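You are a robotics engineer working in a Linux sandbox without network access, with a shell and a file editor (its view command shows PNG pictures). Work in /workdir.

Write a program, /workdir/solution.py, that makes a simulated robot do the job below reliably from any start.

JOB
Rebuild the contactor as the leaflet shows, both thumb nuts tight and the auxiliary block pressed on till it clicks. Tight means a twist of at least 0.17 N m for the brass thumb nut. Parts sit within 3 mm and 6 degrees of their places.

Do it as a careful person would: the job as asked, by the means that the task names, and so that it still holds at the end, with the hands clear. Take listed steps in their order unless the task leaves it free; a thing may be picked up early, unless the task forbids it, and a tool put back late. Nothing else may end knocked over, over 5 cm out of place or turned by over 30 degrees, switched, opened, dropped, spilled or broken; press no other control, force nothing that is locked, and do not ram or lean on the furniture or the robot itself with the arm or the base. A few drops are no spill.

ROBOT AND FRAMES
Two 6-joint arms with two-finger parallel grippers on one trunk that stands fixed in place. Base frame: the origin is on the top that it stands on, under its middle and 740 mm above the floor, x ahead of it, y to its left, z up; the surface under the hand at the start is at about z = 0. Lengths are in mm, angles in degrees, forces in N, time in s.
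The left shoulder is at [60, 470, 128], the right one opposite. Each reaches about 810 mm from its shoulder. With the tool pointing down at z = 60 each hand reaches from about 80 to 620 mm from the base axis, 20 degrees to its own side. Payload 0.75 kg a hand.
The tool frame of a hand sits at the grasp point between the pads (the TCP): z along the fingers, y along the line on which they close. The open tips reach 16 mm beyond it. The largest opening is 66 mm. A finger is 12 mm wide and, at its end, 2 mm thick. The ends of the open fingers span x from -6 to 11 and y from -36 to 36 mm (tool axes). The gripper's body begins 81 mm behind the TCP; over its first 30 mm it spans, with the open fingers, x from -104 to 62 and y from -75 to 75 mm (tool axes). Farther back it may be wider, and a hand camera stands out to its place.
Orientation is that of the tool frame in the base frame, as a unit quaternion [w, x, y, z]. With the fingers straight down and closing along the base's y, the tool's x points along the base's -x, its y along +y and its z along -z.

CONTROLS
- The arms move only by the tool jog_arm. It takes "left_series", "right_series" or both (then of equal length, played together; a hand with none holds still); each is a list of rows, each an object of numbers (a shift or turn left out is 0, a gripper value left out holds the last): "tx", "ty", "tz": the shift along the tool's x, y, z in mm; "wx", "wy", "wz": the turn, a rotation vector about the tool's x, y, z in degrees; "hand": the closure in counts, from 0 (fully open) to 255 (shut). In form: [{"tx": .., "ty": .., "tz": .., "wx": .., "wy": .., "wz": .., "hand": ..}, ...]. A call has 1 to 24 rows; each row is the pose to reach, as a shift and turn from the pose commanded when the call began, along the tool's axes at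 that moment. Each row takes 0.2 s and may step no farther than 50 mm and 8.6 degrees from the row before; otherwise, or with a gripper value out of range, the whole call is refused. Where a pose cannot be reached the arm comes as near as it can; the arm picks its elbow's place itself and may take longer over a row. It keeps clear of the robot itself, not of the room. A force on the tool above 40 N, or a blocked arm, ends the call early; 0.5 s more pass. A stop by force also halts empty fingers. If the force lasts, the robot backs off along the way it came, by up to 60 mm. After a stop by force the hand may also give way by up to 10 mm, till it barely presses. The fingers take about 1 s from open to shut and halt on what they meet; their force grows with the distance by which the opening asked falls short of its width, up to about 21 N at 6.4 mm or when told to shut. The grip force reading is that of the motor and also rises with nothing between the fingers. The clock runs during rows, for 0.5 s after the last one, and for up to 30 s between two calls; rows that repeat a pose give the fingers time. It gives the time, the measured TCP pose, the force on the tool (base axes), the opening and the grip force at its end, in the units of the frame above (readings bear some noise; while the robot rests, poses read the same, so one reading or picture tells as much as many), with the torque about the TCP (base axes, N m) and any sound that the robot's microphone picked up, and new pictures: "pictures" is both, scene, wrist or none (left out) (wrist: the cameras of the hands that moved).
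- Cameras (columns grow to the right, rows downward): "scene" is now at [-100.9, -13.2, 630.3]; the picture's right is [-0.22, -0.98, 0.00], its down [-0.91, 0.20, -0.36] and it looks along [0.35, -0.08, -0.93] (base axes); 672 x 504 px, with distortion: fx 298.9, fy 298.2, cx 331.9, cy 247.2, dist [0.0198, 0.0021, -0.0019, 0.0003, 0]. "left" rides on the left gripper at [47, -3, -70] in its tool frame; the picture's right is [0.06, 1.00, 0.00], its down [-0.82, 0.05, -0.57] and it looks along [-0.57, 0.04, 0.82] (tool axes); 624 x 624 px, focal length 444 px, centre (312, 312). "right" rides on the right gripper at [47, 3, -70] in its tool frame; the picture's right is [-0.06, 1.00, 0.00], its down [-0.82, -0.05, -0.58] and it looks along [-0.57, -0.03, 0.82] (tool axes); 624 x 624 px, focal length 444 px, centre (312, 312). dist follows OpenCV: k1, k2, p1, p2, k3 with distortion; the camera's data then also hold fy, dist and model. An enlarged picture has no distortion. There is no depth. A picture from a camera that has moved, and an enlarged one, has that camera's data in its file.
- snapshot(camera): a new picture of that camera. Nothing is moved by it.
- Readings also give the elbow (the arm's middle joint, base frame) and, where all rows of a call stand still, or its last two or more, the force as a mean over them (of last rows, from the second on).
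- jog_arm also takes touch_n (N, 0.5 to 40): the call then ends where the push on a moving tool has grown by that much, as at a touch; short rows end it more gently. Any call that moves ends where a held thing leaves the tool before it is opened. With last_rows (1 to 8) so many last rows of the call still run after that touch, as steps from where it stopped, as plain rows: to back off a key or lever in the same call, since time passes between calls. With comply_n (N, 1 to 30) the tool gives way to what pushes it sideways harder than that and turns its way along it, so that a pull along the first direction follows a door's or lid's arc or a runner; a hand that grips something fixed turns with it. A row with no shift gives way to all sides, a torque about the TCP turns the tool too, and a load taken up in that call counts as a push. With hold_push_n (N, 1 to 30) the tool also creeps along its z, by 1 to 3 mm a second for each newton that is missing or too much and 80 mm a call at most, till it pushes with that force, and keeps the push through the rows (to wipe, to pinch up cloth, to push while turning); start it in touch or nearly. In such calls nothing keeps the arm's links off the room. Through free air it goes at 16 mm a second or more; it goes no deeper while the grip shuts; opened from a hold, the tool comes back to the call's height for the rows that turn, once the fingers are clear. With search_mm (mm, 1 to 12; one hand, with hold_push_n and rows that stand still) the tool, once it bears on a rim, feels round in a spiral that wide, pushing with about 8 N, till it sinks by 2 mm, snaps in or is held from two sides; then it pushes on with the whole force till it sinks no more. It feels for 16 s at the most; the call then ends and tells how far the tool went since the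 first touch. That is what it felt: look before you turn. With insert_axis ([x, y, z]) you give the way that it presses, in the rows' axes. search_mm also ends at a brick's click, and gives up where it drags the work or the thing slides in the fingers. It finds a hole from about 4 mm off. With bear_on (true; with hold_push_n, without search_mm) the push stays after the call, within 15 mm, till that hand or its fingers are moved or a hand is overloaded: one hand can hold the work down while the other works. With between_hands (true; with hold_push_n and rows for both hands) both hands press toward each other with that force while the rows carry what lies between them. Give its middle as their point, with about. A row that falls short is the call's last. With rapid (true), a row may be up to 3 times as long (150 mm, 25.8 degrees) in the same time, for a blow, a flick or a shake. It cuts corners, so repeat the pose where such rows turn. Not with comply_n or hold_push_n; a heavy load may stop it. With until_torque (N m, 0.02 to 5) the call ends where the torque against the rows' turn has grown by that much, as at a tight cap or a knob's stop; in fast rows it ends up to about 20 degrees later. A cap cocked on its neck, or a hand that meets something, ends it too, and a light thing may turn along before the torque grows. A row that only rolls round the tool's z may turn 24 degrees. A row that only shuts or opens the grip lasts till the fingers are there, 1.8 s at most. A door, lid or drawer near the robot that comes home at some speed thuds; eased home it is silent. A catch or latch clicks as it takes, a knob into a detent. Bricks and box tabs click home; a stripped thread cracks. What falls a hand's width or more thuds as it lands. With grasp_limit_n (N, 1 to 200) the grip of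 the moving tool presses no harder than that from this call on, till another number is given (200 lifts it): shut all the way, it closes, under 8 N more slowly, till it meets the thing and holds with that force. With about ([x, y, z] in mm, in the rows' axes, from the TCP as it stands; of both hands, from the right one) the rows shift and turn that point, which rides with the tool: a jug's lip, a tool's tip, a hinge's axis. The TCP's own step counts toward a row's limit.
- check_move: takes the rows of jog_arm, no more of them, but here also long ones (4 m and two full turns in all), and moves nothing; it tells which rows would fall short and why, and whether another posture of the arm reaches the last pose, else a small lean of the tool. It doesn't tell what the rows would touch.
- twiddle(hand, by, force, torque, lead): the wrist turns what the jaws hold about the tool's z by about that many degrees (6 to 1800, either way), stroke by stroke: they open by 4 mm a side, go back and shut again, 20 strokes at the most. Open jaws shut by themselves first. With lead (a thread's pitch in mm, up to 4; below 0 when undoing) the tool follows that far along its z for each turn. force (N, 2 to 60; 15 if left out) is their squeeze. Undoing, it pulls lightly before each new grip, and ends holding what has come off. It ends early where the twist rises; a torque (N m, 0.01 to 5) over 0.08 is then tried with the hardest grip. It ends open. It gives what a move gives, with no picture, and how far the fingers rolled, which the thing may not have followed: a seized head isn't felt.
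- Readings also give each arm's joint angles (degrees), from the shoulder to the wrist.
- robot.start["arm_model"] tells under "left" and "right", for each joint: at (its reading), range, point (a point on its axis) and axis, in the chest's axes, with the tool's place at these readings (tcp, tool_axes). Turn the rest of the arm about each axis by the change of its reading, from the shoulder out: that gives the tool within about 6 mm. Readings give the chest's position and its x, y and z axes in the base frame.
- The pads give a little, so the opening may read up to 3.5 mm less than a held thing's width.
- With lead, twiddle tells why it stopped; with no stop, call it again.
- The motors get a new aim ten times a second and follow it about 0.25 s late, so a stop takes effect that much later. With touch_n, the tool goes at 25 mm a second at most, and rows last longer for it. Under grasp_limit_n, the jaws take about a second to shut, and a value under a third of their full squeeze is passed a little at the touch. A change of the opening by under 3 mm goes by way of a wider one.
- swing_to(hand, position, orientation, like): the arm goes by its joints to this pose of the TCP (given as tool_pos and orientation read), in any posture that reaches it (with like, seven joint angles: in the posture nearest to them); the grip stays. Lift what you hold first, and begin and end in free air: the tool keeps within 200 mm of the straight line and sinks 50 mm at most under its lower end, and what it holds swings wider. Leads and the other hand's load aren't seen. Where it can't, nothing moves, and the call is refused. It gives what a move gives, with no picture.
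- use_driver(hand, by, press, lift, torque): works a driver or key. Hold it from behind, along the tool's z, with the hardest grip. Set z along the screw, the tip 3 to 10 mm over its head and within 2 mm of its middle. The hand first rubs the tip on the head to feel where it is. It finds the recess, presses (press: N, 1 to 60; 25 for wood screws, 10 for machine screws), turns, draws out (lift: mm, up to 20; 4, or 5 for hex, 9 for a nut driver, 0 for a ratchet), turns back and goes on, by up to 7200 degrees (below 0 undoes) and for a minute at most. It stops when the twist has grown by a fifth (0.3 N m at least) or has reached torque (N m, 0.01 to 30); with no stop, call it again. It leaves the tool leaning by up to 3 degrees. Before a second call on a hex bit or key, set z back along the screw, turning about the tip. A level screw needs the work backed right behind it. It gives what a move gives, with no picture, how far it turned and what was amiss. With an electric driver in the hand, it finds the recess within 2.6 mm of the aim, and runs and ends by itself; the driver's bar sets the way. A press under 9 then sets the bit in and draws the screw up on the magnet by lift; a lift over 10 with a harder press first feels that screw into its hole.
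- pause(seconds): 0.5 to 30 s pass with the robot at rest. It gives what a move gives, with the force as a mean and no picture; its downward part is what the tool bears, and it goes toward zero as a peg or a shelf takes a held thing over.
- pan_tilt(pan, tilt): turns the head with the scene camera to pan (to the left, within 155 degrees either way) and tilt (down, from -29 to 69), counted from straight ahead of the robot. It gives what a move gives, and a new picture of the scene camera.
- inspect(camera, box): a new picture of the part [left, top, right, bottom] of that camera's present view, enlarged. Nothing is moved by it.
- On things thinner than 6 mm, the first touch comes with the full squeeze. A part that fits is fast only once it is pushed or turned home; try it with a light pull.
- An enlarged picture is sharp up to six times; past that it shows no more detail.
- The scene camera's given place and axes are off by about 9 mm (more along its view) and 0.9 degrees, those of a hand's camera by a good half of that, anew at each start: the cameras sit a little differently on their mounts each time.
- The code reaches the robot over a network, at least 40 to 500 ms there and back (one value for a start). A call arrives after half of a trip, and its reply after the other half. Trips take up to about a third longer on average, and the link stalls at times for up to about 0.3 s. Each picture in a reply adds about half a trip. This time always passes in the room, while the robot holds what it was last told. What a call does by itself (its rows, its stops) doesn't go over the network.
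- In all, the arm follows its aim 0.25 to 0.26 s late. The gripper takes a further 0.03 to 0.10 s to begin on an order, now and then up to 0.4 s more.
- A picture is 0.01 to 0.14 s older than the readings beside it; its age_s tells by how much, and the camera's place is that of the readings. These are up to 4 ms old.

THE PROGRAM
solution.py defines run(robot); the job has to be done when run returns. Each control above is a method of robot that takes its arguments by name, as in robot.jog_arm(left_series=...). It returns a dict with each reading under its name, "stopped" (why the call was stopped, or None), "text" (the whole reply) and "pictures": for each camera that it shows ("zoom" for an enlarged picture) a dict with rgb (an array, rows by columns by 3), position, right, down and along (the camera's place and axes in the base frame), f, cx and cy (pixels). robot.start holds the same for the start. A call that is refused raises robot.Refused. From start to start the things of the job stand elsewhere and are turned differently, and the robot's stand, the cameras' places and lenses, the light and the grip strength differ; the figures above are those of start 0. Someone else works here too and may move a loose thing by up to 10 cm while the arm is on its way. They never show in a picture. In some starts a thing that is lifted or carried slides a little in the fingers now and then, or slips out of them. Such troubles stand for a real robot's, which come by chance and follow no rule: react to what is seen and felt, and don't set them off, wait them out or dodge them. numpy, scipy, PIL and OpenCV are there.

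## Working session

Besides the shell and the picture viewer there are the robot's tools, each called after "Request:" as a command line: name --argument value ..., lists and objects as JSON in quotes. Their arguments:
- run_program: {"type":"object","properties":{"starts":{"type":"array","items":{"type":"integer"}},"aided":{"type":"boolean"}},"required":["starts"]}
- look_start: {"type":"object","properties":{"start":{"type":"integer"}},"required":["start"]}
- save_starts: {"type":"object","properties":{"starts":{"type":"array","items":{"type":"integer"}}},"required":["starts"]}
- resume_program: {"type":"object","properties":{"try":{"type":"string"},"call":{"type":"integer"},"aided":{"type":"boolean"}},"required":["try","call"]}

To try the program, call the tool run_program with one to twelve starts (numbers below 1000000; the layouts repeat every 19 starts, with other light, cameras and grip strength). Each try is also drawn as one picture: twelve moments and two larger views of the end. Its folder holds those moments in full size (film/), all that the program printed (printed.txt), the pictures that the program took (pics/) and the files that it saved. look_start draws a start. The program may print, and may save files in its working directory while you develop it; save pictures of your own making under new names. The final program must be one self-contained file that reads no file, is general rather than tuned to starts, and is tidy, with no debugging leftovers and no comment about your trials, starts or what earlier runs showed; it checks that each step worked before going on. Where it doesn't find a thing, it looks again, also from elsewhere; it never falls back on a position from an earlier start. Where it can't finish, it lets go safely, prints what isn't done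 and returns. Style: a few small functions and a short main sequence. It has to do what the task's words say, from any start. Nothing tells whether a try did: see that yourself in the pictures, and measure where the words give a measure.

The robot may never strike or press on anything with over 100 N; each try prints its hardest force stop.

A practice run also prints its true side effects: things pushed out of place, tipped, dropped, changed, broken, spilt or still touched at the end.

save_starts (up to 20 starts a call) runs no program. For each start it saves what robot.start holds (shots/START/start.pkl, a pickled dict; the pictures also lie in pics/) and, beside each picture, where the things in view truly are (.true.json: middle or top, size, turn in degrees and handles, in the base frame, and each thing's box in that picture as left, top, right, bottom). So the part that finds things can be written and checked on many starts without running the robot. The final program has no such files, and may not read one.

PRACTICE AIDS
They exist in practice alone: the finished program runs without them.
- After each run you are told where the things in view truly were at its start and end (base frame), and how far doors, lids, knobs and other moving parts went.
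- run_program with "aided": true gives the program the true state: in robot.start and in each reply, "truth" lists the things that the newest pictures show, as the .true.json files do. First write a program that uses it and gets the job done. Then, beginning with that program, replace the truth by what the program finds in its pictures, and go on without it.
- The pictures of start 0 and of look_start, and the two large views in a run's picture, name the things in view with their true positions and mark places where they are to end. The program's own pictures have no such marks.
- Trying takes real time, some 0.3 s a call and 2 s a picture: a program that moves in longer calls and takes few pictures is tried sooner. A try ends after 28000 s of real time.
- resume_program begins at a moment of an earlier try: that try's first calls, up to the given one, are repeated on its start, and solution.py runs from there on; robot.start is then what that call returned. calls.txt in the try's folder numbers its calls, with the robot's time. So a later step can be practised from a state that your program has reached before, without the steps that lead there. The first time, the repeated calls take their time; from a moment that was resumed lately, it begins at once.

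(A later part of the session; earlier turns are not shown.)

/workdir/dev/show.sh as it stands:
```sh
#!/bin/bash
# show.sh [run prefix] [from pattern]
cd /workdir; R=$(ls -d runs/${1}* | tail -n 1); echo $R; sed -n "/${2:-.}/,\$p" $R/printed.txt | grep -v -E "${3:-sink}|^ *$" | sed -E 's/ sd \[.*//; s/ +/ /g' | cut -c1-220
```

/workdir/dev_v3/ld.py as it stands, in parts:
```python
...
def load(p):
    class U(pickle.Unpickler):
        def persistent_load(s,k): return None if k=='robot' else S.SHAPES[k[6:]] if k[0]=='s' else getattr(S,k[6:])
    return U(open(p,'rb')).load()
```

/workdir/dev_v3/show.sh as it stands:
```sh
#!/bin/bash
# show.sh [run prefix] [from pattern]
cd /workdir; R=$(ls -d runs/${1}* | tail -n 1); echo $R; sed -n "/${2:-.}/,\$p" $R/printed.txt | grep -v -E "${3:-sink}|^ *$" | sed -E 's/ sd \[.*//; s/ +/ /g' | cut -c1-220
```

```bash
cd /workdir; cat dev/p6_job.py
```

```text
# ---------------------------------------------------------------- the job

# How a part is held: the fingertips' height over its foot (below 0: till they touch the board),
# its width between the pads, and the hand's turn against it.
GRIPS = dict(base=(0, 0, 0), core=(17, 13.9, 90), coil=(8, 48, 0), armature=(20, 12.9, 0), deck=(-1.5, 55.6, 0),
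             bridge=(-1.5, 33.9, 0), hood=(5, 43, 0), nut=(7.5, 23, 0), block=(10, 41.4, 0))
# Where it is put: the part that guides it, the height of its foot, how far it slides on, and the push in N.
SEATS = dict(core=("base", 13, 6.5, 10), coil=("core", 25, 24, 10), armature=("base", 53, 16.5, 10),
             deck=("base", 70, 43, 10), bridge=("armature", 85.6, 8.7, 6), hood=("base", 80, 33, 10),
             nut=("base", 107.3, 5.7, 5), block=("hood", 102.2, 5.5, 14))
STEPS = ([("core", 0), ("coil", 0), ("armature", 0), ("deck", 0)] + [("bridge", x) for x in POSTS] + [("hood", 0)]
         + [("nut", x) for x in STUDS] + [("block", 0)])
SMALL = ("bridge", "nut", "block")
UPRIGHT = (0, 0)
LIES = [UPRIGHT, (0, -90), (0, 180), (90, -90)]  # the ways in which a part may lie, as its turn and its tip
CLEAR = 128  # a height above the studs
NUT_SEAT, NUT_PITCH, TIGHT, STROKE = 102.2, 0.8, 0.17, 190
TRIES = [(0, 0), (0, 0), (1.2, 0), (-1.2, 0), (0, 1.2), (0, -1.2)]


class Part:
    def __init__(self, kind, T, lie=UPRIGHT):
        self.kind, self.pose, self.lie, self.shape = kind, T, lie, SHAPES[kind]
        self.tips, self.width, self.turn = GRIPS[kind]
        self.round = kind == "nut" and lie[1] != -90
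        if lie != UPRIGHT:
            self.shape = self.shape.tipped(*lie)
            self.tips, self.width, self.turn = self.shape.middle[2] - 7, 2 * self.shape.high[1], 0

    def hold(self, lean=0):
        """The pose, in the part's frame, of a tool that holds it."""
        tips = pose((0, 0, self.tips + 5 * abs(np.sin(np.radians(lean)))), (0, 0, self.turn)) @ DOWN
        return tips @ pose(turn=(0, lean, 0)) @ pose((-2.5, 0, -FINGER_TIP))

    def flips(self):
        """The turns about its axis after which it is held or seated just as well."""
        return [pose(turn=(0, 0, turn)) for turn in range(0, 360, 10 if self.round else 180)]


def strain(arm, part, T):
    """How ill a pose of the tool suits the arm: the elbow far back, the arm stretched, or the wrist rolled far."""
    wrist = arm.to_wrist(T)
    roll = abs(wrap(yaw_of(T) - (180 if part.turn else yaw_to(T[:3, 3], arm.points[0]))))
    return (max(200 - norm(wrist[:2]), 0) + 2 * max(norm(wrist) - EASY_REACH, 0)
            + roll * (0.15 if part.round and roll < 130 else 2))


def group(parts):
    return [(part.shape, inv(parts[0].pose) @ part.pose) for part in parts]


def bodies_in(view, parts):
    return [(part.shape, inv(view.eye) @ part.pose) for part in parts]


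def find(view, parts, sigma, others=()):
    """Fits parts that belong together. Gives the first one's pose in the camera's frame, its covariance
    and the quality of the fit."""
    prior = inv(view.eye) @ parts[0].pose
    over = adjoint(inv(prior))
    doubt = spread(sigma) + over @ view.doubt @ over.T
    turns = np.sqrt(doubt[5, 5]) * np.array([-1, 0, 1]) if doubt[5, 5] > 4 else [0]
    starts = [prior @ pose(turn=(0, 0, turn)) for turn in turns]
    others = view.hidden + bodies_in(view, [part for part in others if part not in parts])
    return locate(view, group(parts), prior, doubt, others, starts)


class Job:
    def __init__(self, robot):
        self.robot = robot
        self.arms = [Arm(robot, side) for side in ("left", "right")]
        self.base, self.built, self.loose = None, [], []

    # Seeing

    def survey(self):
        """Finds the contactor's base and all loose parts from the head, with the arms out of the way."""
        for arm in self.arms:
            arm.move(shifted(arm.pose, (220 - arm.pose[0, 3], 0, max(240 - arm.pose[2, 3], 0))))
            arm.go_home()
        wanted = ["base"] + [kind for kind, _ in STEPS]
        for pan in PANS:
            view = overview(self.robot, pan)
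            for kind in dict.fromkeys(wanted):
                hits = search(view, [(SHAPES[kind], np.eye(4))], TABLE, [0] if kind == "nut" else range(0, 180, 12),
                              bodies_in(view, self.loose))
                note("search", kind, [(round(float(score), 2), six(T)[[0, 1, 2, 5]]) for score, T in hits[:4]])
                for _, T in [hit for hit in hits if hit[0] > 0.48][:wanted.count(kind)]:
                    self.loose.append(Part(kind, T))
                    wanted.remove(kind)
            if not wanted:
                break
        else:
            raise Trouble(f"not found: {', '.join(wanted)}")
        self.base = next(part for part in self.loose if part.kind == "base")
        self.base.pose[2, 3] = 0
        self.loose.remove(self.base)
        self.built.append(self.base)
        for arm in self.arms:
            large = [part.pose[:3, 3] for part in self.loose
                     if part.kind not in SMALL and self.nearest_arm(part.pose) is arm]
            middle = np.mean(large or [(100, 200 * arm.sign, 0)], 0)
            arm.bench = pose((*middle[:2], 10), (0, 0, yaw_to(middle, arm.points[0]) + 90 * arm.sign))

    def find_contactor(self, view):
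        for score, T in search(view, group(self.built), TABLE, range(0, 180, 12))[:1]:
            note("search base", score, T)
            change = inv(self.base.pose) @ T
            change = pose((*change[:2, 3], 0), (0, 0, wrap(yaw_of(change), 180)))
            if score > 0.48 and norm(six(change)) > 6:
                self.move_contactor(change)

    def move_contactor(self, change):
        change = self.base.pose @ change @ inv(self.base.pose)
        for part in self.built:
            part.pose = change @ part.pose

    def see_contactor(self, arm, view, others=()):
        """Sets the arm's pose right by where its camera sees the contactor. What the arm's errors
        can't account for is put down to the base having slid."""
        T, cov, quality = find(view, self.built, [3, 3, 0.01, 0.01, 0.01, 1.8], others)
        if quality < 0.4:
            raise Trouble("the contactor is not where it was")
        prior = inv(view.eye) @ self.base.pose
        miss, over = six(inv(prior) @ T), adjoint(inv(prior))
        doubt, slid = over @ view.doubt @ over.T + cov, spread([0.3, 0.3, 0, 0, 0, 0.15])
        note("chi", miss @ np.linalg.solve(doubt + slid, miss))
        if miss @ np.linalg.solve(doubt + slid, miss) > 25:
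            slid *= 400
        slide = slid @ np.linalg.solve(doubt + slid, miss)
        self.move_contactor(pose(slide[:3], slide[3:]))
        arm.learn(view, self.base.pose @ inv(T), adjoint(T) @ cov @ adjoint(T).T)

    def see_held(self, arm, view):
        """Measures how the part lies in the fingers."""
        part, over = arm.held, adjoint(inv(arm.load) @ pose((0, 0, FINGER_TIP - 5)))
        doubt = over @ spread([1.5, 1, 2.5, 1.5, 3, 1.5]) @ over.T
        fits = [locate(view, [(part.shape, np.eye(4))], inv(arm.mount) @ arm.load, doubt * scale, view.hidden)
                for scale in (1, 8)]
        T, _, quality = fits[int(fits[1][2] > fits[0][2] + 0.05)]
        if quality > 0.25:
            arm.load = arm.mount @ T
        part.pose = arm.pose @ arm.load
        note("load", arm.opening, arm.load @ arm.hold)

    def see_part(self, view, part, sigma):
        T, _, quality = find(view, [part], sigma, self.built + self.loose)
        if quality < 0.4:
            raise Trouble(f"the {part.kind} is not where it was")
        part.pose = view.eye @ T

    def get_bearings(self, arm):
        """Looks at the contactor from a few sides, which shows how far the arm's readings are off."""
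        T = pose(self.base.pose[:3, 3], (0, 0, yaw_to(self.base.pose[:3, 3], arm.points[0])))
        for shift, turn in (((55, 0, 185), 0), ((30, 40, 165), 25), ((30, -40, 150), -25)):
            arm.move(T @ pose(shift, (0, 0, turn)) @ DOWN)
            self.see_contactor(arm, arm.look())
        arm.go_home()
        note("errors", arm.errors)

    # Picking and placing

    def nearest_arm(self, T):
        return min(self.arms, key=lambda arm: norm(arm.points[0, :2] - T[:2, 3]))

    def seat_of(self, kind, along):
        """The pose in which a part is put down, in the base's frame."""
        guide, height, *_ = SEATS[kind]
        guide = inv(self.base.pose) @ next(part.pose for part in self.built if part.kind == guide)
        return level(guide) @ pose((along * np.sign(guide[0, 0]), 0, height - guide[2, 3]))

    def crowding(self, T):
        """How deep the hand's body would be in the room that the contactor and the head's mast take."""
        body = carry(T, HAND_BODY)
        near = carry(inv(self.base.pose), body)
        return max(0, ((75, 48, CLEAR) - np.c_[abs(near[:, :2]), near[:, 2]]).min(1).max(), 45 - norm(body[:, :2]).min())

    def best_hold(self, arm, part, seat=None):
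        """The hold that suits the arm best, both at the part and over the seat that it is meant for."""
        def cost(lean, flip):
            hold, over = flip @ part.hold(lean), [part.pose] if seat is None else [self.base.pose @ seat]
            over = [raised(over[0], CLEAR - over[0][2, 3]) @ other @ hold for other in part.flips()]
            return (abs(lean) + strain(arm, part, part.pose @ hold) + 20 * self.crowding(part.pose @ hold)
                    + min(strain(arm, part, T) for T in over[::len(over) // 8 + 1]))
        leans = [0] if part.turn else range(-15, 21, 5)
        lean, flip = min([(lean, flip) for lean in leans for flip in part.flips()], key=lambda way: cost(*way))
        note("lean", lean)
        return flip @ part.hold(lean)

    def travel(self, arm, goal):
        """Goes to a pose, and over the top of the contactor if that is near the way."""
        way = np.linspace(arm.pose[:2, 3], goal[:2, 3], 20)
        if norm(way - self.base.pose[:2, 3]).min() < 120:
            arm.rise(CLEAR + 40)
            if goal[2, 3] < CLEAR + 30:
                arm.move(raised(goal, CLEAR + 40 - goal[2, 3]))
        arm.move(goal)

    def pick(self, arm, part, hold):
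        arm.hold = hold
        self.travel(arm, raised(part.pose @ hold, 55))
        self.see_part(arm.look(), part, [5, 5, 5, 0.2, 0.2, 2.5])
        arm.settle(raised(part.pose @ hold, part.shape.high[2] - part.tips + 12))
        self.see_part(arm.look(), part, [0.5, 0.5, 0.5, 0.2, 0.2, 1])
        arm.grip(part.width + 12)
        if not arm.sink(part.pose @ hold):
            arm.relax()
        arm.load, arm.picked_at = inv(arm.pose) @ part.pose, part.pose
        note("grip", arm.load @ hold, arm.force)
        if (arm.load @ hold)[2, 3] > 5:
            raise Trouble(f"the fingers did not get down beside the {part.kind}")
        arm.grip(0)
        if abs(arm.opening - part.width) > 2.5:
            raise Trouble(f"the {part.kind} is not between the fingers")
        arm.held, arm.held_width, arm.load[1, 3] = part, arm.opening, 0
        arm.draw_up(12)
        arm.move(raised(arm.pose, 38), 60)
        self.see_held(arm, arm.look())

    def put_down(self, arm, spot, tipped=np.eye(4)):
        """Lowers the held part onto a free spot of a board till it touches, and lets go."""
        part, goal = arm.held, spot @ tipped @ inv(arm.load)
        self.travel(arm, raised(goal, 22))
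        arm.sink(raised(goal, -15))
        arm.relax()
        part.pose = spot
        self.let_go(arm, 60)

    def let_go(self, arm, height=CLEAR + 25):
        arm.grip(max(arm.opening, arm.held_width) + 10)
        arm.move(raised(arm.pose, 25), 40)
        arm.rise(height, 80)
        arm.grip(FULL_OPENING)

    def check_aim(self, arm, contactor=True):
        view = arm.look()
        self.see_held(arm, view)
        if contactor:
            self.see_contactor(arm, view, [arm.held])
        arm.held.pose = arm.pose @ arm.load

    def place(self, arm, part, seat):
        """Brings the held part over the contactor and lowers it onto its seat, in the base's frame."""
        (*_, slide, push), top = SEATS[part.kind], CLEAR - seat[2, 3]
        blind = part.kind in ("deck", "hood")  # they hide the contactor from the camera when right over it
        seat = min([seat @ flip for flip in part.flips()],
                   key=lambda way: strain(arm, part, raised(self.base.pose @ way @ inv(arm.load), top)))

        def at(height, aside=(0, 0)):
            return self.base.pose @ seat @ pose((*aside, height)) @ inv(arm.load)

        self.travel(arm, shifted(at(top + 5), (0, 150 * arm.sign, 0)))
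        for aside in TRIES:
            lookouts = [at(top, (0, y)) for y in ((-55, 55) if blind else (0,))]
            arm.settle(min(lookouts, key=lambda T: norm(arm.to_wrist(T))))
            self.check_aim(arm)
            if blind:
                arm.settle(at(top))
            elif top > slide + 20:
                arm.sink(at(slide + 12))
                self.check_aim(arm)
            arm.sink(at(slide + 4, aside), within=0.6)
            if arm.sink(at(slide - 3.5, aside), push, play=0.3, patience=3):
                arm.sink(at(-3, aside), push, play=1, patience=2)
            self.check_aim(arm, not blind)
            note("seen", inv(self.base.pose @ seat) @ part.pose)
            if (inv(self.base.pose @ seat) @ part.pose)[2, 3] < min(slide - 2.5, 5):
                return
            arm.draw_up(12)
            arm.rise(at(top)[2, 3], 60)
        raise Trouble(f"the {part.kind} would not go in")

    def is_seated(self, arm, part, seat):
        """Looks at the seat. A part that shows on or close to it is taken to be there."""
        trial = Part(part.kind, self.base.pose @ seat)
        view = arm.look()
        self.see_contactor(arm, view, [trial])
        T, _, quality = find(view, [trial], [1, 1, 2, 1, 1, 1], self.built)
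        miss = inv(self.base.pose @ seat) @ view.eye @ T
        note("seated", quality, miss)
        if quality < 0.45 or norm(miss[:2, 3]) > 3 or miss[2, 3] > 3.5 or tilt_of(miss) > 6:
            return False
        part.pose = self.base.pose @ seat @ level(raised(miss, -miss[2, 3]))
        return True

    def fit(self, kind, along):
        """Puts a part on its seat. After a mishap it finds the part anew and begins again."""
        part = next(part for part in self.loose if part.kind == kind)
        arm = self.nearest_arm(part.pose)
        seat = self.seat_of(kind, along)
        self.pick(arm, part, self.best_hold(arm, part, seat))
        self.place(arm, part, seat)
        self.let_go(arm)
        if not self.is_seated(arm, part, seat):
            raise Trouble(f"the {kind} is not on its seat")
        self.loose.remove(part)
        self.built.append(part)
        arm.go_home()
        return part

    # Setting a fallen part upright

    def turn_over(self, arm, part):
        """Takes a part that has tipped over to the bench and gives it a quarter turn toward upright."""
        self.pick(arm, part, self.best_hold(arm, part))
        flips = part.flips() if part.lie[1] == 180 else [np.eye(4)]
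        flip = max(flips, key=lambda flip: (flip @ inv(arm.load))[0, 0])
        self.put_down(arm, arm.bench @ flip)
        part.pose = arm.bench
        self.pick(arm, part, part.hold(33))
        self.put_down(arm, level(arm.picked_at), part.hold(-47) @ arm.load)

    # Tightening

    def over_nut(self, arm, nut, tips):
        """The tool's pose at the start of a stroke, with the fingertips so far over the nut's foot."""
        yaw = yaw_to(nut.pose[:3, 3], arm.points[0]) + 65 * arm.sign + STROKE / 2
        return pose(nut.pose[:3, 3], (0, 0, yaw)) @ pose((-0.3, 0, tips + FINGER_TIP)) @ DOWN

    def see_nut(self, arm, nut):
        """Gives the height of the nut's foot."""
        view = arm.look()
        self.see_contactor(arm, view)
        self.see_part(view, nut, [0.5, 0.5, 1, 0.1, 0.1, 0.01])
        nut.pose = level(nut.pose)
        note("nut", inv(self.base.pose) @ nut.pose, inv(self.over_nut(arm, nut, 5)) @ arm.pose, arm.slack)
        return nut.pose[2, 3]

    def straddle(self, arm, nut):
        """Brings the open fingers around the nut's head, close enough to its axis to turn it."""
        for _ in range(5):
            miss = (inv(arm.pose) @ self.over_nut(arm, nut, 5))[:3, 3]
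            if abs(miss[0]) < 1.3 and abs(miss[1]) < 2 and abs(miss[2]) < 2.5:
                return
            if miss[2] < -1:
                arm.draw_up(4 - miss[2])
            arm.sink(self.over_nut(arm, nut, 5), within=0.8)
            self.see_nut(arm, nut)

    def wrench(self, arm):
        """Turns the gripped nut in small steps till the pads slip. Gives the twists that it took."""
        start, twists = arm.q[5], []
        for _ in range(10):
            arm.roll(5, 3, 0)
            twists.append(-arm.twist)
            note("wrench", arm.q[5] - start, arm.slack[5], arm.twist, arm.opening, arm.force)
        _tr(self.robot, "wrenched", "nut", "base")
        arm.roll((start - arm.q[5]) * arm.roll_sign, 22, 36)
        return twists

    def tighten(self, nut):
        """Runs a nut down its stud, stroke by stroke, and tightens it."""
        arm, idle = self.nearest_arm(nut.pose), []
        arm.grip(36)
        arm.move(shifted(self.over_nut(arm, nut, 40), (0, 120 * arm.sign, 0)))
        arm.settle(self.over_nut(arm, nut, 30))
        self.see_nut(arm, nut)
        for stroke in range(30):
            self.straddle(arm, nut)
            turned = arm.roll(STROKE, 10, 0, until_torque=0.12)
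            note("rolled", turned, arm.twist, arm.opening, arm.force)
            free = turned > STROKE - 4 and abs(arm.twist) < 0.16
            idle += [-arm.twist] * int(free)
            arm.roll(-turned, 22, 36)
            if free and stroke % 3 < 2:
                nut.pose = raised(nut.pose, -NUT_PITCH * turned / 360)
            elif self.see_nut(arm, nut) < NUT_SEAT + 1 and not free:
                _tr(self.robot, "stop", "nut", "base")
                self.straddle(arm, nut)
                twist = np.sort(self.wrench(arm))[-3:].mean() - np.mean(idle or 0.08)
                note("twist", twist, idle)
                if twist >= TIGHT:
                    break
        else:
            raise Trouble("a nut did not get tight")
        self.let_go(arm)
        _tr(self.robot, "done", "nut", "base")
        arm.go_home()
```

Request:
run_program --starts '[3,0,2,4]' --aided true

```text
start 3: the program ran to its end; ended at 496 s after 324 calls; force stops 0; side effects: none; picture: runs/027_start3/film.png
truly, at the start (base frame, mm): contactor base middle [158.0, 60.0, 57.0], turned -75.0 degrees; iron core middle [40.0, 226.0, 28.0], turned -84.0 degrees; yellow coil middle [112.0, 219.0, 21.0], turned -98.0 degrees; red armature middle [188.0, 231.0, 31.0], turned -94.0 degrees; brown contact deck middle [70.0, -180.0, 16.0], turned -90.0 degrees; grey arc hood middle [160.0, -185.0, 25.0], turned -97.0 degrees; copper contact bridge middle [41.0, 322.0, 15.0], turned -85.0 degrees; copper contact bridge middle [113.0, 322.0, 15.0], turned -102.0 degrees; copper contact bridge middle [185.0, 321.0, 15.0], turned -81.0 degrees; brass thumb nut middle [63.0, -282.0, 18.0], turned -93.0 degrees; brass thumb nut middle [125.0, -285.0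, 18.0], turned -93.0 degrees; white auxiliary block middle [205.0, -281.0, 27.0], turned -85.0 degrees; magnet board middle [113.0, 274.0, 5.0], turned -90.0 degrees; housing board middle [136.0, -216.0, 9.0], turned -93.0 degrees; contactor leaflet middle [461.0, 98.0, 133.0], turned -95.0 degrees
truly, at the end (base frame, mm): contactor base middle [158.0, 60.0, 57.0], turned -75.0 degrees; iron core middle [159.0, 60.0, 31.0], turned -75.0 degrees; yellow coil middle [159.0, 59.0, 36.0], turned -75.0 degrees; red armature middle [159.0, 60.0, 74.0], turned -75.0 degrees; brown contact deck middle [70.0, -180.0, 16.0], turned -90.0 degrees; grey arc hood middle [160.0, -185.0, 25.0], turned -97.0 degrees; copper contact bridge middle [41.0, 322.0, 15.0], turned -85.0 degrees; copper contact bridge middle [113.0, 322.0, 15.0], turned -102.0 degrees; copper contact bridge middle [107.0, 219.0, 15.0], turned -166.0 degrees; brass thumb nut middle [63.0, -282.0, 18.0], turned -93.0 degrees; brass thumb nut middle [125.0, -285.0, 18.0], turned -93.0 degrees; white auxiliary block middle [205.0, -281.0, 27.0], turned -85.0 degrees; magnet board middle [113.0, 274.0, 5.0], turned -90.0 degrees; housing board middle [136.0, -216.0, 9.0], turned -93.0 degrees; contactor leaflet middle [461.0, 98.0, 133.0], turned -95.0 degrees

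start 0: the program ran to its end; ended at 251 s after 150 calls; force stops 0; side effects: none; picture: runs/027_start0/film.png
truly, at the start (base frame, mm): contactor base middle [181.0, -48.0, 57.0], turned -88.0 degrees; iron core middle [18.0, 160.0, 28.0], turned -98.0 degrees; yellow coil middle [86.0, 135.0, 21.0], turned -112.0 degrees; red armature middle [163.0, 130.0, 31.0], turned -108.0 degrees; brown contact deck middle [12.0, -236.0, 16.0], turned -89.0 degrees; grey arc hood middle [102.0, -239.0, 25.0], turned -96.0 degrees; copper contact bridge middle [41.0, 253.0, 15.0], turned -99.0 degrees; copper contact bridge middle [111.0, 235.0, 15.0], turned -116.0 degrees; copper contact bridge middle [181.0, 218.0, 15.0], turned -95.0 degrees; brass thumb nut middle [7.0, -338.0, 18.0], turned -92.0 degrees; brass thumb nut middle [69.0, -340.0, 18.0], turned -92.0 degrees; white auxiliary block middle [149.0, -334.0, 27.0], turned -84.0 degrees; contactor leaflet middle [395.0, -181.0, 133.0], turned -87.0 degrees; magnet board middle [99.0, 189.0, 5.0], turned -104.0 degrees; housing board middle [79.0, -270.0, 9.0], turned -92.0 degrees
truly, at the end (base frame, mm): contactor base middle [181.0, -52.0, 57.0], turned -88.0 degrees; iron core middle [18.0, 160.0, 28.0], turned -98.0 degrees; yellow coil middle [86.0, 135.0, 21.0], turned -112.0 degrees; red armature middle [163.0, 130.0, 31.0], turned -108.0 degrees; brown contact deck middle [181.0, -52.0, 76.0], turned -88.0 degrees; grey arc hood middle [181.0, -52.0, 95.0], turned -88.0 degrees; copper contact bridge middle [41.0, 253.0, 15.0], turned -99.0 degrees; copper contact bridge middle [111.0, 235.0, 15.0], turned -116.0 degrees; copper contact bridge middle [181.0, 218.0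, 15.0], turned -95.0 degrees; brass thumb nut middle [7.0, -338.0, 18.0], turned -92.0 degrees; brass thumb nut middle [69.0, -340.0, 18.0], turned -92.0 degrees; white auxiliary block middle [149.0, -334.0, 27.0], turned -84.0 degrees; housing board middle [79.0, -270.0, 9.0], turned -92.0 degrees; magnet board middle [99.0, 189.0, 5.0], turned -104.0 degrees; contactor leaflet middle [395.0, -181.0, 133.0], turned -87.0 degrees

start 2: the program ran to its end; ended at 893 s after 538 calls; force stops 0; side effects: none; picture: runs/027_start2/film.png
truly, at the start (base frame, mm): contactor base middle [155.0, 38.0, 57.0], turned -117.0 degrees; iron core middle [48.0, 224.0, 28.0], turned -75.0 degrees; yellow coil middle [120.0, 228.0, 21.0], turned -89.0 degrees; red armature middle [193.0, 253.0, 31.0], turned -85.0 degrees; brown contact deck middle [92.0, -171.0, 16.0], turned -102.0 degrees; grey arc hood middle [179.0, -194.0, 25.0], turned -109.0 degrees; copper contact bridge middle [32.0, 319.0, 15.0], turned -76.0 degrees; copper contact bridge middle [103.0, 330.0, 15.0], turned -93.0 degrees; copper contact bridge middle [174.0, 342.0, 15.0], turned -72.0 degrees; brass thumb nut middle [64.0, -269.0, 18.0], turned -105.0 degrees; brass thumb nut middle [123.0, -285.0, 18.0], turned -105.0 degrees; white auxiliary block middle [203.0, -298.0, 27.0], turned -97.0 degrees; magnet board middle [111.0, 283.0, 5.0], turned -81.0 degrees; housing board middle [149.0, -219.0, 9.0], turned -105.0 degrees; contactor leaflet middle [473.0, 58.0, 133.0], turned -99.0 degrees
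truly, at the end (base frame, mm): contactor base middle [155.0, 45.0, 57.0], turned -125.0 degrees; iron core middle [48.0, 224.0, 28.0], turned -75.0 degrees; yellow coil middle [120.0, 228.0, 21.0], turned -89.0 degrees; red armature middle [193.0, 253.0, 31.0], turned -85.0 degrees; brown contact deck middle [155.0, 45.0, 76.0], turned -125.0 degrees; grey arc hood middle [155.0, 45.0, 94.0], turned -125.0 degrees; copper contact bridge middle [32.0, 319.0, 15.0], turned -76.0 degrees; copper contact bridge middle [103.0, 330.0, 15.0], turned -93.0 degrees; copper contact bridge middle [174.0, 342.0, 15.0], turned -72.0 degrees; brass thumb nut middle [181.0, 83.0, 109.0], turned 137.0 degrees; brass thumb nut middle [128.0, 7.0, 109.0], turned -119.0 degrees; white auxiliary block middle [155.0, 45.0, 118.0], turned -125.0 degrees; housing board middle [149.0, -220.0, 9.0], turned -105.0 degrees; magnet board middle [111.0, 283.0, 5.0], turned -81.0 degrees; contactor leaflet middle [473.0, 58.0, 133.0], turned -99.0 degrees

start 4: the program ran to its end; ended at 162 s after 78 calls; force stops 0; side effects: none; picture: runs/027_start4/film.png
truly, at the start (base frame, mm): contactor base middle [126.0, -4.0, 57.0], turned 90.0 degrees; iron core middle [199.0, -203.0, 28.0], turned 91.0 degrees; yellow coil middle [128.0, -190.0, 21.0], turned 77.0 degrees; red armature middle [51.0, -196.0, 31.0], turned 81.0 degrees; brown contact deck middle [187.0, 195.0, 16.0], turned 84.0 degrees; grey arc hood middle [98.0, 210.0, 25.0], turned 77.0 degrees; copper contact bridge middle [191.0, -299.0, 15.0], turned 90.0 degrees; copper contact bridge middle [119.0, -293.0, 15.0], turned 73.0 degrees; copper contact bridge middle [47.0, -286.0, 15.0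], turned 94.0 degrees; brass thumb nut middle [205.0, 295.0, 18.0], turned 81.0 degrees; brass thumb nut middle [144.0, 305.0, 18.0], turned 81.0 degrees; white auxiliary block middle [64.0, 311.0, 27.0], turned 89.0 degrees; magnet board middle [123.0, -245.0, 5.0], turned 85.0 degrees; housing board middle [125.0, 238.0, 9.0], turned 81.0 degrees
truly, at the end (base frame, mm): contactor base middle [126.0, -4.0, 57.0], turned 90.0 degrees; iron core middle [199.0, -203.0, 28.0], turned 91.0 degrees; yellow coil middle [128.0, -190.0, 21.0], turned 77.0 degrees; red armature middle [51.0, -196.0, 31.0], turned 81.0 degrees; brown contact deck middle [126.0, -4.0, 76.0], turned 89.0 degrees; grey arc hood middle [163.0, 218.0, 25.0], turned 75.0 degrees; copper contact bridge middle [191.0, -299.0, 15.0], turned 90.0 degrees; copper contact bridge middle [119.0, -293.0, 15.0], turned 73.0 degrees; copper contact bridge middle [47.0, -286.0, 15.0], turned 94.0 degrees; brass thumb nut middle [205.0, 295.0, 18.0], turned 81.0 degrees; brass thumb nut middle [144.0, 305.0, 18.0], turned 81.0 degrees; white auxiliary block middle [64.0, 311.0, 27.0], turned 89.0 degrees; housing board middle [125.0, 238.0, 9.0], turned 81.0 degrees; magnet board middle [123.0, -245.0, 5.0], turned 85.0 degrees; contactor leaflet middle [-176.0, 51.0, 133.0], turned 91.0 degrees
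```

```bash
cd /workdir; dev/show.sh 027_start3 "===== bridge" "sink|fit |chi" | tail -n 60; dev/show.sh 027_start0 "===== ..hood" "sink|chi" | tail -n 40; dev/show.sh 027_start4 "===== ..hood" "sink|chi" | tail
```

```text
runs/027_start3
 204 ===== bridge 57
 204 lean 0
 217 grip [ 0.11 0.02 1.7 -0.53 0.11 0.85] [0.4 1.6 1.6]
 221 load 32.8 [ 0.56 0.03 2.54 0.12 -0.15 -0.16]
 237 TRUE {'name': 'copper contact bridge', 'centre': [112.0, 224.0, 15.0], 'size': [11.0, 34.0, 9.0], 'yaw': 14.0, 'tilt': 0, 'foot_top_z': [10.0, 19.0]}
 237 == tipping to (0, 90)
 249 grip [-2.55 -0.47 4.05 -0.21 -0.07 0.09] [ 1.3 -2.4 0.4]
 253 load 33.1 [-4.34 -0.38 8.4 -0.86 -0.03 0.6 ]
 267 TRUE {'name': 'copper contact bridge', 'centre': [111.0, 222.0, 16.0], 'size': [11.0, 34.0, 9.0], 'yaw': 157.0, 'tilt': 90, 'foot_top_z': [10.0, 21.0]}
 275 == tipping to (0, 180)
 287 grip [-2.58 -0.61 4.76 -0.09 -0.11 0.27] [ 0.8 -0.8 -3. ]
 291 load 32.7 [-2.94 0.16 5.18 -0.58 0.06 -0.29]
 305 TRUE {'name': 'copper contact bridge', 'centre': [107.0, 219.0, 15.0], 'size': [11.0, 34.0, 9.0], 'yaw': -166.0, 'tilt': 180, 'foot_top_z': [10.0, 19.0]}
 313 == tipping to (0, -90)
 324 grip [-3.29 -0.52 5.06 0.11 -0.15 0.37] [ 0.1 -0.8 -1.1]
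 324 TROUBLE the fingers did not get down beside the bridge
runs/027_start0
 85 ===== ('hood', 0) 52
 85 lean 0
 87 fit hood 0.82 [ 0.6 -3.59 5.7 -0.11 0.07 -0.01]
 89 fit hood 0.79 [-0.01 -0.22 0.11 0.01 0.04 0.07]
 100 grip [-0.23 -0.47 -0.78 -0.24 0.09 0.27] [ 0.3 -0.2 2.8]
 104 fit hood 0.71 [ 0.95 -0.1 0.36 -0.67 -0.56 -0.08]
 104 fit hood 0.69 [ 0.97 -0.43 0.45 -1.9 -0.64 -0.09]
 104 load 42.3 [-0.98 0.03 -1.16 0.42 -0.47 0.35]
 107 fit hood 0.69 [-0.05 0.06 0.04 0.18 0.18 0.05]
 107 fit hood 0.68 [-0.07 -0.32 0.08 -1.31 0.2 0.06]
 107 load 42.3 [-1. 0.02 -1.19 0.24 -0.29 0.29]
 107 fit base 0.67 [-1.59 -0.31 -1.26 0.18 -0.37 -0.01]
 132 fit hood 0.67 [-0.05 0.05 -0.06 0.07 0.2 0.01]
 132 fit hood 0.67 [-0.04 0.05 -0.06 0.07 0.19 0.01]
 132 load 42.3 [-1.02 0.04 -1.12 0.17 -0.09 0.29]
 132 seen [-0.72 1.02 1. -0.07 0.07 0.23]
 137 fit base 0.82 [-0.67 0.71 0.74 0.55 0.11 0.01]
 137 fit hood 0.77 [-0.41 0.42 0.23 -0.29 0.13 -0.02]
 137 seated 0.77 [-0.38 0.48 0.23 -0.29 0.13 -0.03]
 138 CHECKPOINT hood
 138 ===== nut 54
 138 lean 20
 140 fit nut 0.97 [ 7.29 -1.3 -0.01 -0.01 -0.08 2.63]
 141 TEXT right hand out of reach, approached as far as the arm can: row 1 (row 1: the arm would meet the robot's body; short by 6.0 mm and 1.0 degrees)
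 146 fit nut 0.97 [ 0.18 -0.01 -0.12 -0. -0.02 0.14]
 148 TEXT right hand out of reach, approached as far as the arm can: row 1 (row 1: the arm would meet the robot's body; short by 7.0 mm and 2.0 degrees)
 149 TEXT right hand out of reach, approached as far as the arm can: row 1 (row 1: the arm would meet the robot's body; short by 7.0 mm and 2.0 degrees)
 150 grip [-29.52 -14.06 87.05 3.82 -0.87 -7.41] [ 0.2 0.4 -2.7]
 150 TROUBLE the fingers did not get down beside the nut
runs/027_start4
 76 ===== ('hood', 0) 53
 76 lean 0
 78 fit hood 0.13 [ 3.86 -6.65 -1.02 -0.02 -0.03 4. ]
 78 TROUBLE the hood is not where it was
```

```bash
cd /workdir; dev/show.sh 027_start2 "===== ..nut" "sink|fit |chi" | cut -c1-150
```

```text
runs/027_start2
 151 ===== ('nut', 46) 55
 151 lean -15
 162 grip [ 0.66 -1.22 -0.16 0.32 0.24 0.27] [-0.3 0.3 2.9]
 166 load 22.3 [ 0.47 -0.04 -0.5 -0.07 0.71 0.17]
 172 load 22.3 [ 0.53 -0.09 -0.5 -0.19 0.88 0.04]
 181 load 22.2 [-0.29 -0.13 -0.68 -0.49 5.22 -0.2 ]
 181 seen [ 1.36 -0.4 4.9 -1.15 -4.17 0.15]
 185 load 22.2 [-0.42 -0.05 -0.77 -0.38 5.89 -0.21]
 200 load 22.2 [-0.38 -0.08 -0.85 -0.41 5.92 -0.33]
 200 seen [-1.17 1.05 7.29 0.01 0.17 -0.11]
 204 load 22.2 [-0.44 -0.04 -0.82 -0.36 6.06 -0.22]
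 219 load 22.4 [-0.51 -0.18 -0.98 -0.19 6.97 -0.19]
 219 seen [ 2.06 -0.57 0.71 -0.05 -1.15 -0.06]
 223 seated 0.76 [-1.37 -0.09 0.49 -0.19 0.41 -0.09]
 229 nut [ 44.8 0.01 107.11 0. 0. -0.1 ] [ 2.91 0.62 -24.86 -0.77 -0.84 0.04] [ 0.28 0.6 -0.3 0.14 0.1 0.25]
 239 nut [ 44.8 -0. 107.29 0. 0. -0.1 ] [-0.15 -0.8 0.8 0.02 0.53 -0.29] [-0.3 -0.09 0.39 0.55 -0.03 -0.61]
 240 rolled 190.18 -0.05 22.7 [ 1.6 -3.2 -3.4]
 252 nut [ 44.93 0.08 106.77 0. 0. -0.09] [ 1.98 0.4 -0.26 0.27 0.02 0.11] [ 0.05 0.51 0.3 0.73 0.02 -0.23]
 259 nut [ 44.98 0.03 106.77 0. 0. -0.09] [ 0.01 -0.69 1.06 0.1 -0.18 0.02] [-0.42 -0.13 0.13 0.62 -0.13 -0.16]
 260 rolled 189.99 -0.04 22.6 [-0.2 -0.7 -0.3]
 262 rolled 188.89 -0.09 22.3 [ 0. -0.5 -0.4]
 264 nut [ 45.18 0.04 105.94 0. 0. -0.09] [-0.47 -1.01 -0.14 -0.02 -0.18 1.15] [-0.26 -0.01 -0. 0.57 -0.22 0.02]
 265 rolled 189.18 -0.09 22.7 [ 0.7 -3.7 -0.2]
 267 rolled 190.02 -0.05 22.6 [ 1.3 -2.5 0.4]
 269 rolled 189.26 -0.11 22.6 [-0.3 -0.1 0. ]
 271 nut [ 45.37 -0.2 104.78 0. 0. -0.09] [ 0.66 -0.86 -1.85 -0.15 -0. 2.84] [-0.22 0.13 -0.08 0.51 -0.14 0.24]
 272 rolled 189.03 -0.09 22.8 [-0.5 0.7 -1.3]
 286 nut [ 45.36 -0.25 104.4 0. 0. -0.09] [-0.56 2.99 -0.14 -0.2 -0.15 0.08] [-0.54 0.42 -0.26 0.43 0.19 0.03]
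 293 nut [ 45.54 -0.17 104.1 0. 0. -0.09] [-0.05 -0.38 0.63 0.16 0.06 -0.21] [-0.47 0.8 -0.75 0.82 0.24 -0.63]
 294 rolled 190.2 -0.09 22.4 [-0.7 4.1 0.6]
 296 rolled 189.66 -0.11 22.4 [-0.3 0.7 -1. ]
 298 nut [ 45.67 -0.17 103.35 0. 0. -0.09] [ 0.54 -0.79 -0.97 -0.03 0.37 0.66] [-0.2 0.53 -0.18 0.6 0.03 0.28]
 299 rolled 189.23 -0.05 22.6 [-0.4 0.8 -0.1]
 301 rolled 189.58 -0.07 22.8 [-0.8 2.4 0.3]
 303 STOPPED jog_arm stopped in row 10 (left hand): the torque grew by the amount asked; the commanded pose is now the measured one
 303 rolled 76.34 0.18 23.0 [-0.6 0.7 1. ]
 305 nut [ 45.67 -0.17 102.4 0. 0. -0.09] [ 0.03 -0. -1.61 -0.18 0.27 1.56] [-0.05 -0.04 0.05 0.14 -0.01 -0.18]
 306 stop TRUE base 158 40 foot 0 tilt 0 yaw -118 | nut 180 81 foot 102 tilt 0 yaw 157 | nut 123 -285 foot 10 tilt 0 yaw -105
 307 wrench -4.36 -0.82 -0.15 22.6 [-1. -0.1 -0.2]
 308 wrench -9.28 -0.9 -0.2 22.5 [ 0.7 -1.1 3.2]
 309 wrench -14.42 -0.77 -0.24 22.3 [ 0.5 -0.8 0.8]
 310 wrench -19.23 -0.96 -0.33 22.3 [ 0.4 -0.7 1.2]
 311 wrench -24.16 -1.02 -0.25 22.5 [ 0.4 -1.4 1.9]
 312 wrench -29.01 -1.17 -0.24 22.5 [0.6 0.2 0.7]
 313 wrench -34.52 -0.66 -0.16 22.4 [ 0.1 -0.2 2. ]
 314 wrench -39.0 -1.18 -0.22 22.7 [-0.3 0.4 -0.6]
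 315 wrench -43.98 -1.21 -0.27 22.6 [-0.4 -0.9 3.4]
 316 wrench -49.05 -1.13 -0.32 22.7 [-0.8 1. 0.7]
 317 wrenched TRUE base 157 42 foot 0 tilt 0 yaw -120 | nut 180 82 foot 102 tilt 0 yaw 142 | nut 123 -285 foot 10 tilt 0 yaw -105
 318 twist 0.23 [np.float64(0.05073313012455278), np.float64(0.0397782400274952), np.float64(0.09019900517425475), np.float64(0.09038860419594964), np
 323 done TRUE base 157 42 foot 0 tilt 0 yaw -120 | nut 180 82 foot 102 tilt 0 yaw 142 | nut 123 -285 foot 10 tilt 0 yaw -105
 325 CHECKPOINT nut
 325 ===== ('nut', -46) 62
 325 lean 0
 337 grip [-1.19 -0.42 -1.19 0.42 -0.38 -0.25] [-1.1 -0.5 1.2]
 341 load 22.8 [-0.85 0.1 -2. 0.67 0.94 -0.44]
 344 load 22.8 [-0.79 0.04 -1.92 0.66 0.92 -0.36]
 364 load 22.8 [-0.92 -0.04 -2. 0.67 2.39 -0.37]
 364 seen [-0.34 -0.84 -0.19 -1. 0.44 -0.47]
 368 seated 0.81 [-0.77 -0.14 -0.39 -0.28 0.77 0.06]
 375 nut [-46.81 -0.15 107.37 0. 0. 0.06] [ -0.46 -1.8 -23.86 0.05 -0.53 0.03] [ 0.13 0.28 -0.01 0.38 -0.35 -0.09]
 385 nut [-46.72 -0.14 107.23 0. 0. 0.06] [ 0.34 0.56 0.43 -0.01 0.08 0.18] [-0.39 0.5 0.77 0.3 -0.17 0.43]
 386 rolled 188.86 -0.06 22.4 [ 0.4 -2.3 6.2]
 392 nut [-46.63 -0.15 106.7 0. 0. 0.06] [ 0.25 -0.17 1.49 -0.13 -0.04 0.02] [-0.31 0.31 0.42 0.37 0.15 0.16]
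 393 rolled 189.36 -0.1 22.4 [0.5 0.1 0.2]
 395 rolled 189.28 -0.06 22.7 [ 0.5 0.8 -0.1]
 397 nut [-46.43 -0.14 106.03 0. 0. 0.06] [-0.37 -0.07 1.66 -0.29 -0.21 1.36] [-0.32 0.29 0.28 0.35 0.05 0.26]
 398 rolled 189.51 -0.06 22.7 [0.7 1.6 0.2]
 409 nut [-46.39 -0.16 105.61 0. 0. 0.06] [-0.42 -0.07 1.74 -0.12 -0.17 -0.16] [ 0.01 -0.84 0.71 0.55 0.15 0.08]
 410 rolled 189.46 -0.07 22.6 [ 0.9 -3.9 0.1]
 421 nut [-46.3 -0.14 105.15 0. 0. 0.06] [ 1.42 -2.2 0.03 -0.22 -0.24 -0.34] [-0.7 -0.13 0.76 0.57 -0.12 -0.01]
 428 nut [-46.23 -0.14 105.17 0. 0. 0.06] [-0.48 -0.4 1.41 -0.04 -0.02 -0.2 ] [ 0.02 -0.87 0.34 0.31 0.13 -0.25]
 429 rolled 189.81 -0.07 22.6 [ 0.5 -4.5 -0.7]
 431 nut [-46.1 -0.1 104.92 0. 0. 0.06] [ 1.23 -1.11 0.12 0.25 0.19 0.32] [-0.3 -0.55 0.01 0.59 0.38 -0.07]
 432 rolled 189.47 -0.06 22.5 [ 1. -2.3 -0.9]
 434 rolled 189.18 -0.07 22.6 [-0.2 -1.5 0. ]
 440 nut [-46.04 -0.09 103.96 0. 0. 0.06] [ 0.09 -0.33 2.23 0.01 0.04 -0.05] [-0.47 0.21 0.6 0.63 0.28 0.33]
 441 rolled 189.07 -0.08 23.1 [-0.7 -2.9 0.9]
 443 nut [-46.03 -0.12 103.64 0. 0. 0.06] [-1.62 0.2 2.61 -0.38 -0.43 0.63] [-0.4 0.2 0.46 0.44 -0.11 0.24]
 454 nut [-46. -0.1 103.52 0. 0. 0.06] [-0.09 0.32 0.26 -0.15 -0.12 -0.08] [ 0.04 -0.37 0.01 0.27 -0.13 -0.19]
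 455 rolled 189.56 -0.08 22.5 [-0.1 2.8 0. ]
 457 rolled 189.4 -0.08 22.4 [ 1.6 -1.1 -0.3]
 459 STOPPED jog_arm stopped in row 11 (left hand): the torque grew by the amount asked; the commanded pose is now the measured one
 459 rolled 82.88 0.23 22.6 [1. 1. 0.2]
 461 nut [-46.03 -0.13 102.62 0. 0. 0.06] [ 0.04 -1.37 -1.87 0.35 0.33 0.74] [-0.02 0.05 -0.07 0.11 0.21 -0.65]
 462 stop TRUE base 154 44 foot 0 tilt 0 yaw -123 | nut 179 82 foot 102 tilt 0 yaw 138 | nut 128 5 foot 102 tilt 0 yaw -103
 463 wrench -3.87 -1.78 -0.2 22.3 [ 0.7 -2.2 3.2]
 464 wrench -8.9 -1.75 -0.2 22.4 [-1.3 0.9 0.4]
 465 wrench -13.97 -1.68 -0.26 22.5 [-0.9 -0.4 0.9]
 466 wrench -19.12 -1.53 -0.27 22.5 [-0.9 -2.3 2.7]
 467 wrench -23.86 -1.78 -0.29 22.6 [-0.5 1.5 1.1]
 468 wrench -28.97 -1.67 -0.29 22.6 [-0.9 1.7 1.1]
 469 wrench -33.96 -1.68 -0.3 22.7 [-2.2 1.4 -0.9]
 470 wrench -39.15 -1.49 -0.19 22.2 [-0.7 -1.3 3.2]
 471 wrench -43.99 -1.66 -0.23 22.4 [-1.1 -1.8 2.5]
 472 wrench -48.8 -1.84 -0.23 22.4 [-2.5 -1.2 0.1]
 473 wrenched TRUE base 155 45 foot 0 tilt 0 yaw -125 | nut 181 82 foot 102 tilt 0 yaw 137 | nut 128 7 foot 102 tilt 0 yaw -119
 474 twist 0.22 [np.float64(0.05978345095060075), np.float64(0.10042067987818887), np.float64(0.060000000000000026), np.float64(0.060095753534558295),
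 479 done TRUE base 155 45 foot 0 tilt 0 yaw -125 | nut 181 83 foot 102 tilt 0 yaw 137 | nut 128 7 foot 102 tilt 0 yaw -119
 481 CHECKPOINT nut
 481 ===== ('block', 0) 74
 481 lean -5
 495 grip [ 0.26 0.16 -0.05 -0.05 0.17 0.06] [0.1 0.6 2. ]
 499 load 40.9 [-0.16 -0.15 -0.38 -0.52 -1. -0.19]
 503 load 40.9 [-0.29 -0.14 -0.46 -0.36 0.27 0.02]
 514 load 40.9 [-0.27 -0.14 -0.48 -0.41 0.32 0.03]
 524 TEXT heard: snap
 532 load 40.9 [-0.26 -0.22 -0.61 -0.77 0.45 -0.21]
 532 seen [ 0.14 0.15 0.67 0.36 -0.1 0.11]
 537 seated 0.65 [ 0.01 0.02 0.85 0.11 -0.28 0.09]
 538 CHECKPOINT block
```

```bash
cd /workdir; ls runs/027_start3/*.pkl; cat > /tmp/v.py <<'E'
import pickle,cv2,numpy as np
ims=[]
for k in range(3):
    d=pickle.load(open('runs/027_start3/lie_bridge%d.pkl'%k,'rb'))
    for v in d['views']: ims.append(v['rgb'])
im=np.vstack([np.hstack(ims[0::2]),np.hstack(ims[1::2])])
cv2.imwrite('/tmp/lie.png',cv2.resize(im,None,fx=.75,fy=.75,interpolation=cv2.INTER_AREA)[...,::-1])
E
python3 /tmp/v.py
cat > /tmp/l.py <<'E'
import pickle,numpy as np
for run,rng in(('027_start0',range(137,150)),):
    L=pickle.load(open('runs/%s/log.pkl'%run,'rb'))
    for i in rng:
        n,kw,r=L[i]; print(i+1,n,r['right_tool_pos'],r['right_joint angles'],r['right_elbow'])
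E
python3 /tmp/l.py; dev/show.sh 026_start0 "===== .*nut" "sink|fit |chi" | grep -E "=====|lean|grip|TEXT"; grep -n "def strain" -A8 dev_v3/p6_job.py
```

```text
runs/027_start3/cp_0025.pkl
runs/027_start3/cp_0088.pkl
runs/027_start3/cp_0147.pkl
runs/027_start3/cp_0204.pkl
runs/027_start3/lie_bridge0.pkl
runs/027_start3/lie_bridge1.pkl
runs/027_start3/lie_bridge2.pkl
runs/027_start3/log.pkl
runs/027_start3/over_bridge1.pkl
runs/027_start3/over_bridge2.pkl
138 jog_arm [188.7, -272.5, 202.3] [54.8, -21.2, 0.0, 116.5, 2.5, 87.7, -34.1] [29.5, -515.5, 427.9]
139 jog_arm [72.7, -343.5, 91.1] [83.8, -20.5, 0.0, 141.8, 0.3, 82.4, -5.4] [54.3, -518.6, 427.1]
140 jog_arm [72.6, -343.7, 90.8] [83.9, -20.5, 0.0, 141.8, 0.3, 82.4, -5.4] [54.3, -518.6, 427.1]
141 jog_arm [72.4, -344.5, 85.4] [84.0, -19.8, 0.0, 142.5, 0.3, 81.1, -5.4] [55.8, -514.8, 430.0]
142 jog_arm [70.8, -344.6, 87.7] [84.3, -19.9, 0.0, 142.2, 0.5, 81.8, -4.8] [52.7, -516.2, 430.6]
143 jog_arm [70.4, -344.6, 87.3] [84.3, -20.0, 0.0, 142.3, 0.6, 81.6, -4.7] [52.7, -516.2, 430.6]
144 jog_arm [70.5, -344.4, 87.5] [84.3, -19.9, 0.0, 142.2, 0.6, 81.7, -4.7] [52.7, -516.2, 430.6]
145 jog_arm [72.1, -344.6, 87.4] [84.0, -20.1, 0.0, 142.4, 0.3, 81.5, -4.5] [55.4, -514.8, 430.4]
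146 jog_arm [72.2, -344.9, 86.5] [84.0, -20.0, 0.0, 142.5, 0.3, 81.4, -4.7] [51.7, -517.6, 429.6]
147 jog_arm [72.2, -345.4, 86.1] [84.0, -19.9, 0.0, 142.5, 0.3, 81.4, -4.7] [51.7, -517.6, 429.6]
148 jog_arm [72.5, -345.1, 85.4] [84.0, -19.8, 0.0, 142.6, 0.2, 81.2, -4.9] [55.3, -514.9, 427.2]
149 jog_arm [72.6, -345.5, 84.4] [84.0, -19.8, 0.0, 142.8, 0.2, 80.9, -4.9] [55.3, -514.9, 427.2]
150 jog_arm [64.3, -340.6, 128.1] [84.0, -23.2, 0.0, 136.3, 2.6, 91.6, -0.3] [54.8, -533.7, 427.2]
 540 ===== nut 99
 540 lean [ 2.57 0. 2.16 -0. -20. 0. ]
 553 grip [ 0.35 0.15 0.15 -0. 0.06 -0.07]
 717 ===== nut 124
 717 lean [ 1.94 0. 1.55 0. -15. 0. ]
 735 grip [ 0.73 0.11 -0.54 0.08 0.12 -0.11]
1026 ===== block 159
1026 lean [ 2.59 0. 1.63 0. -15. 0. ]
1041 grip [ 0.09 -0.12 0.26 0.01 -0.04 -0.31]
1061 TEXT heard: snap
36:def strain(arm, kind, T):
37-    """How ill a pose of the tool suits the arm: the elbow far back, the arm stretched, or the wrist rolled far."""
38-    wrist = arm.to_wrist(T)
39-    roll = abs(wrap(yaw_of(T) - (180 if GRIPS[kind][2] else yaw_to(T[:3, 3], arm.points[0]))))
40-    return (max(200 - norm(wrist[:2]), 0) + 2 * max(norm(wrist) - EASY_REACH, 0)
41-            + roll * (0.15 if kind == "nut" and roll < 130 else 2))
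42-
43-
44-def facing(arm, kind, T, hold, lift=0):
```

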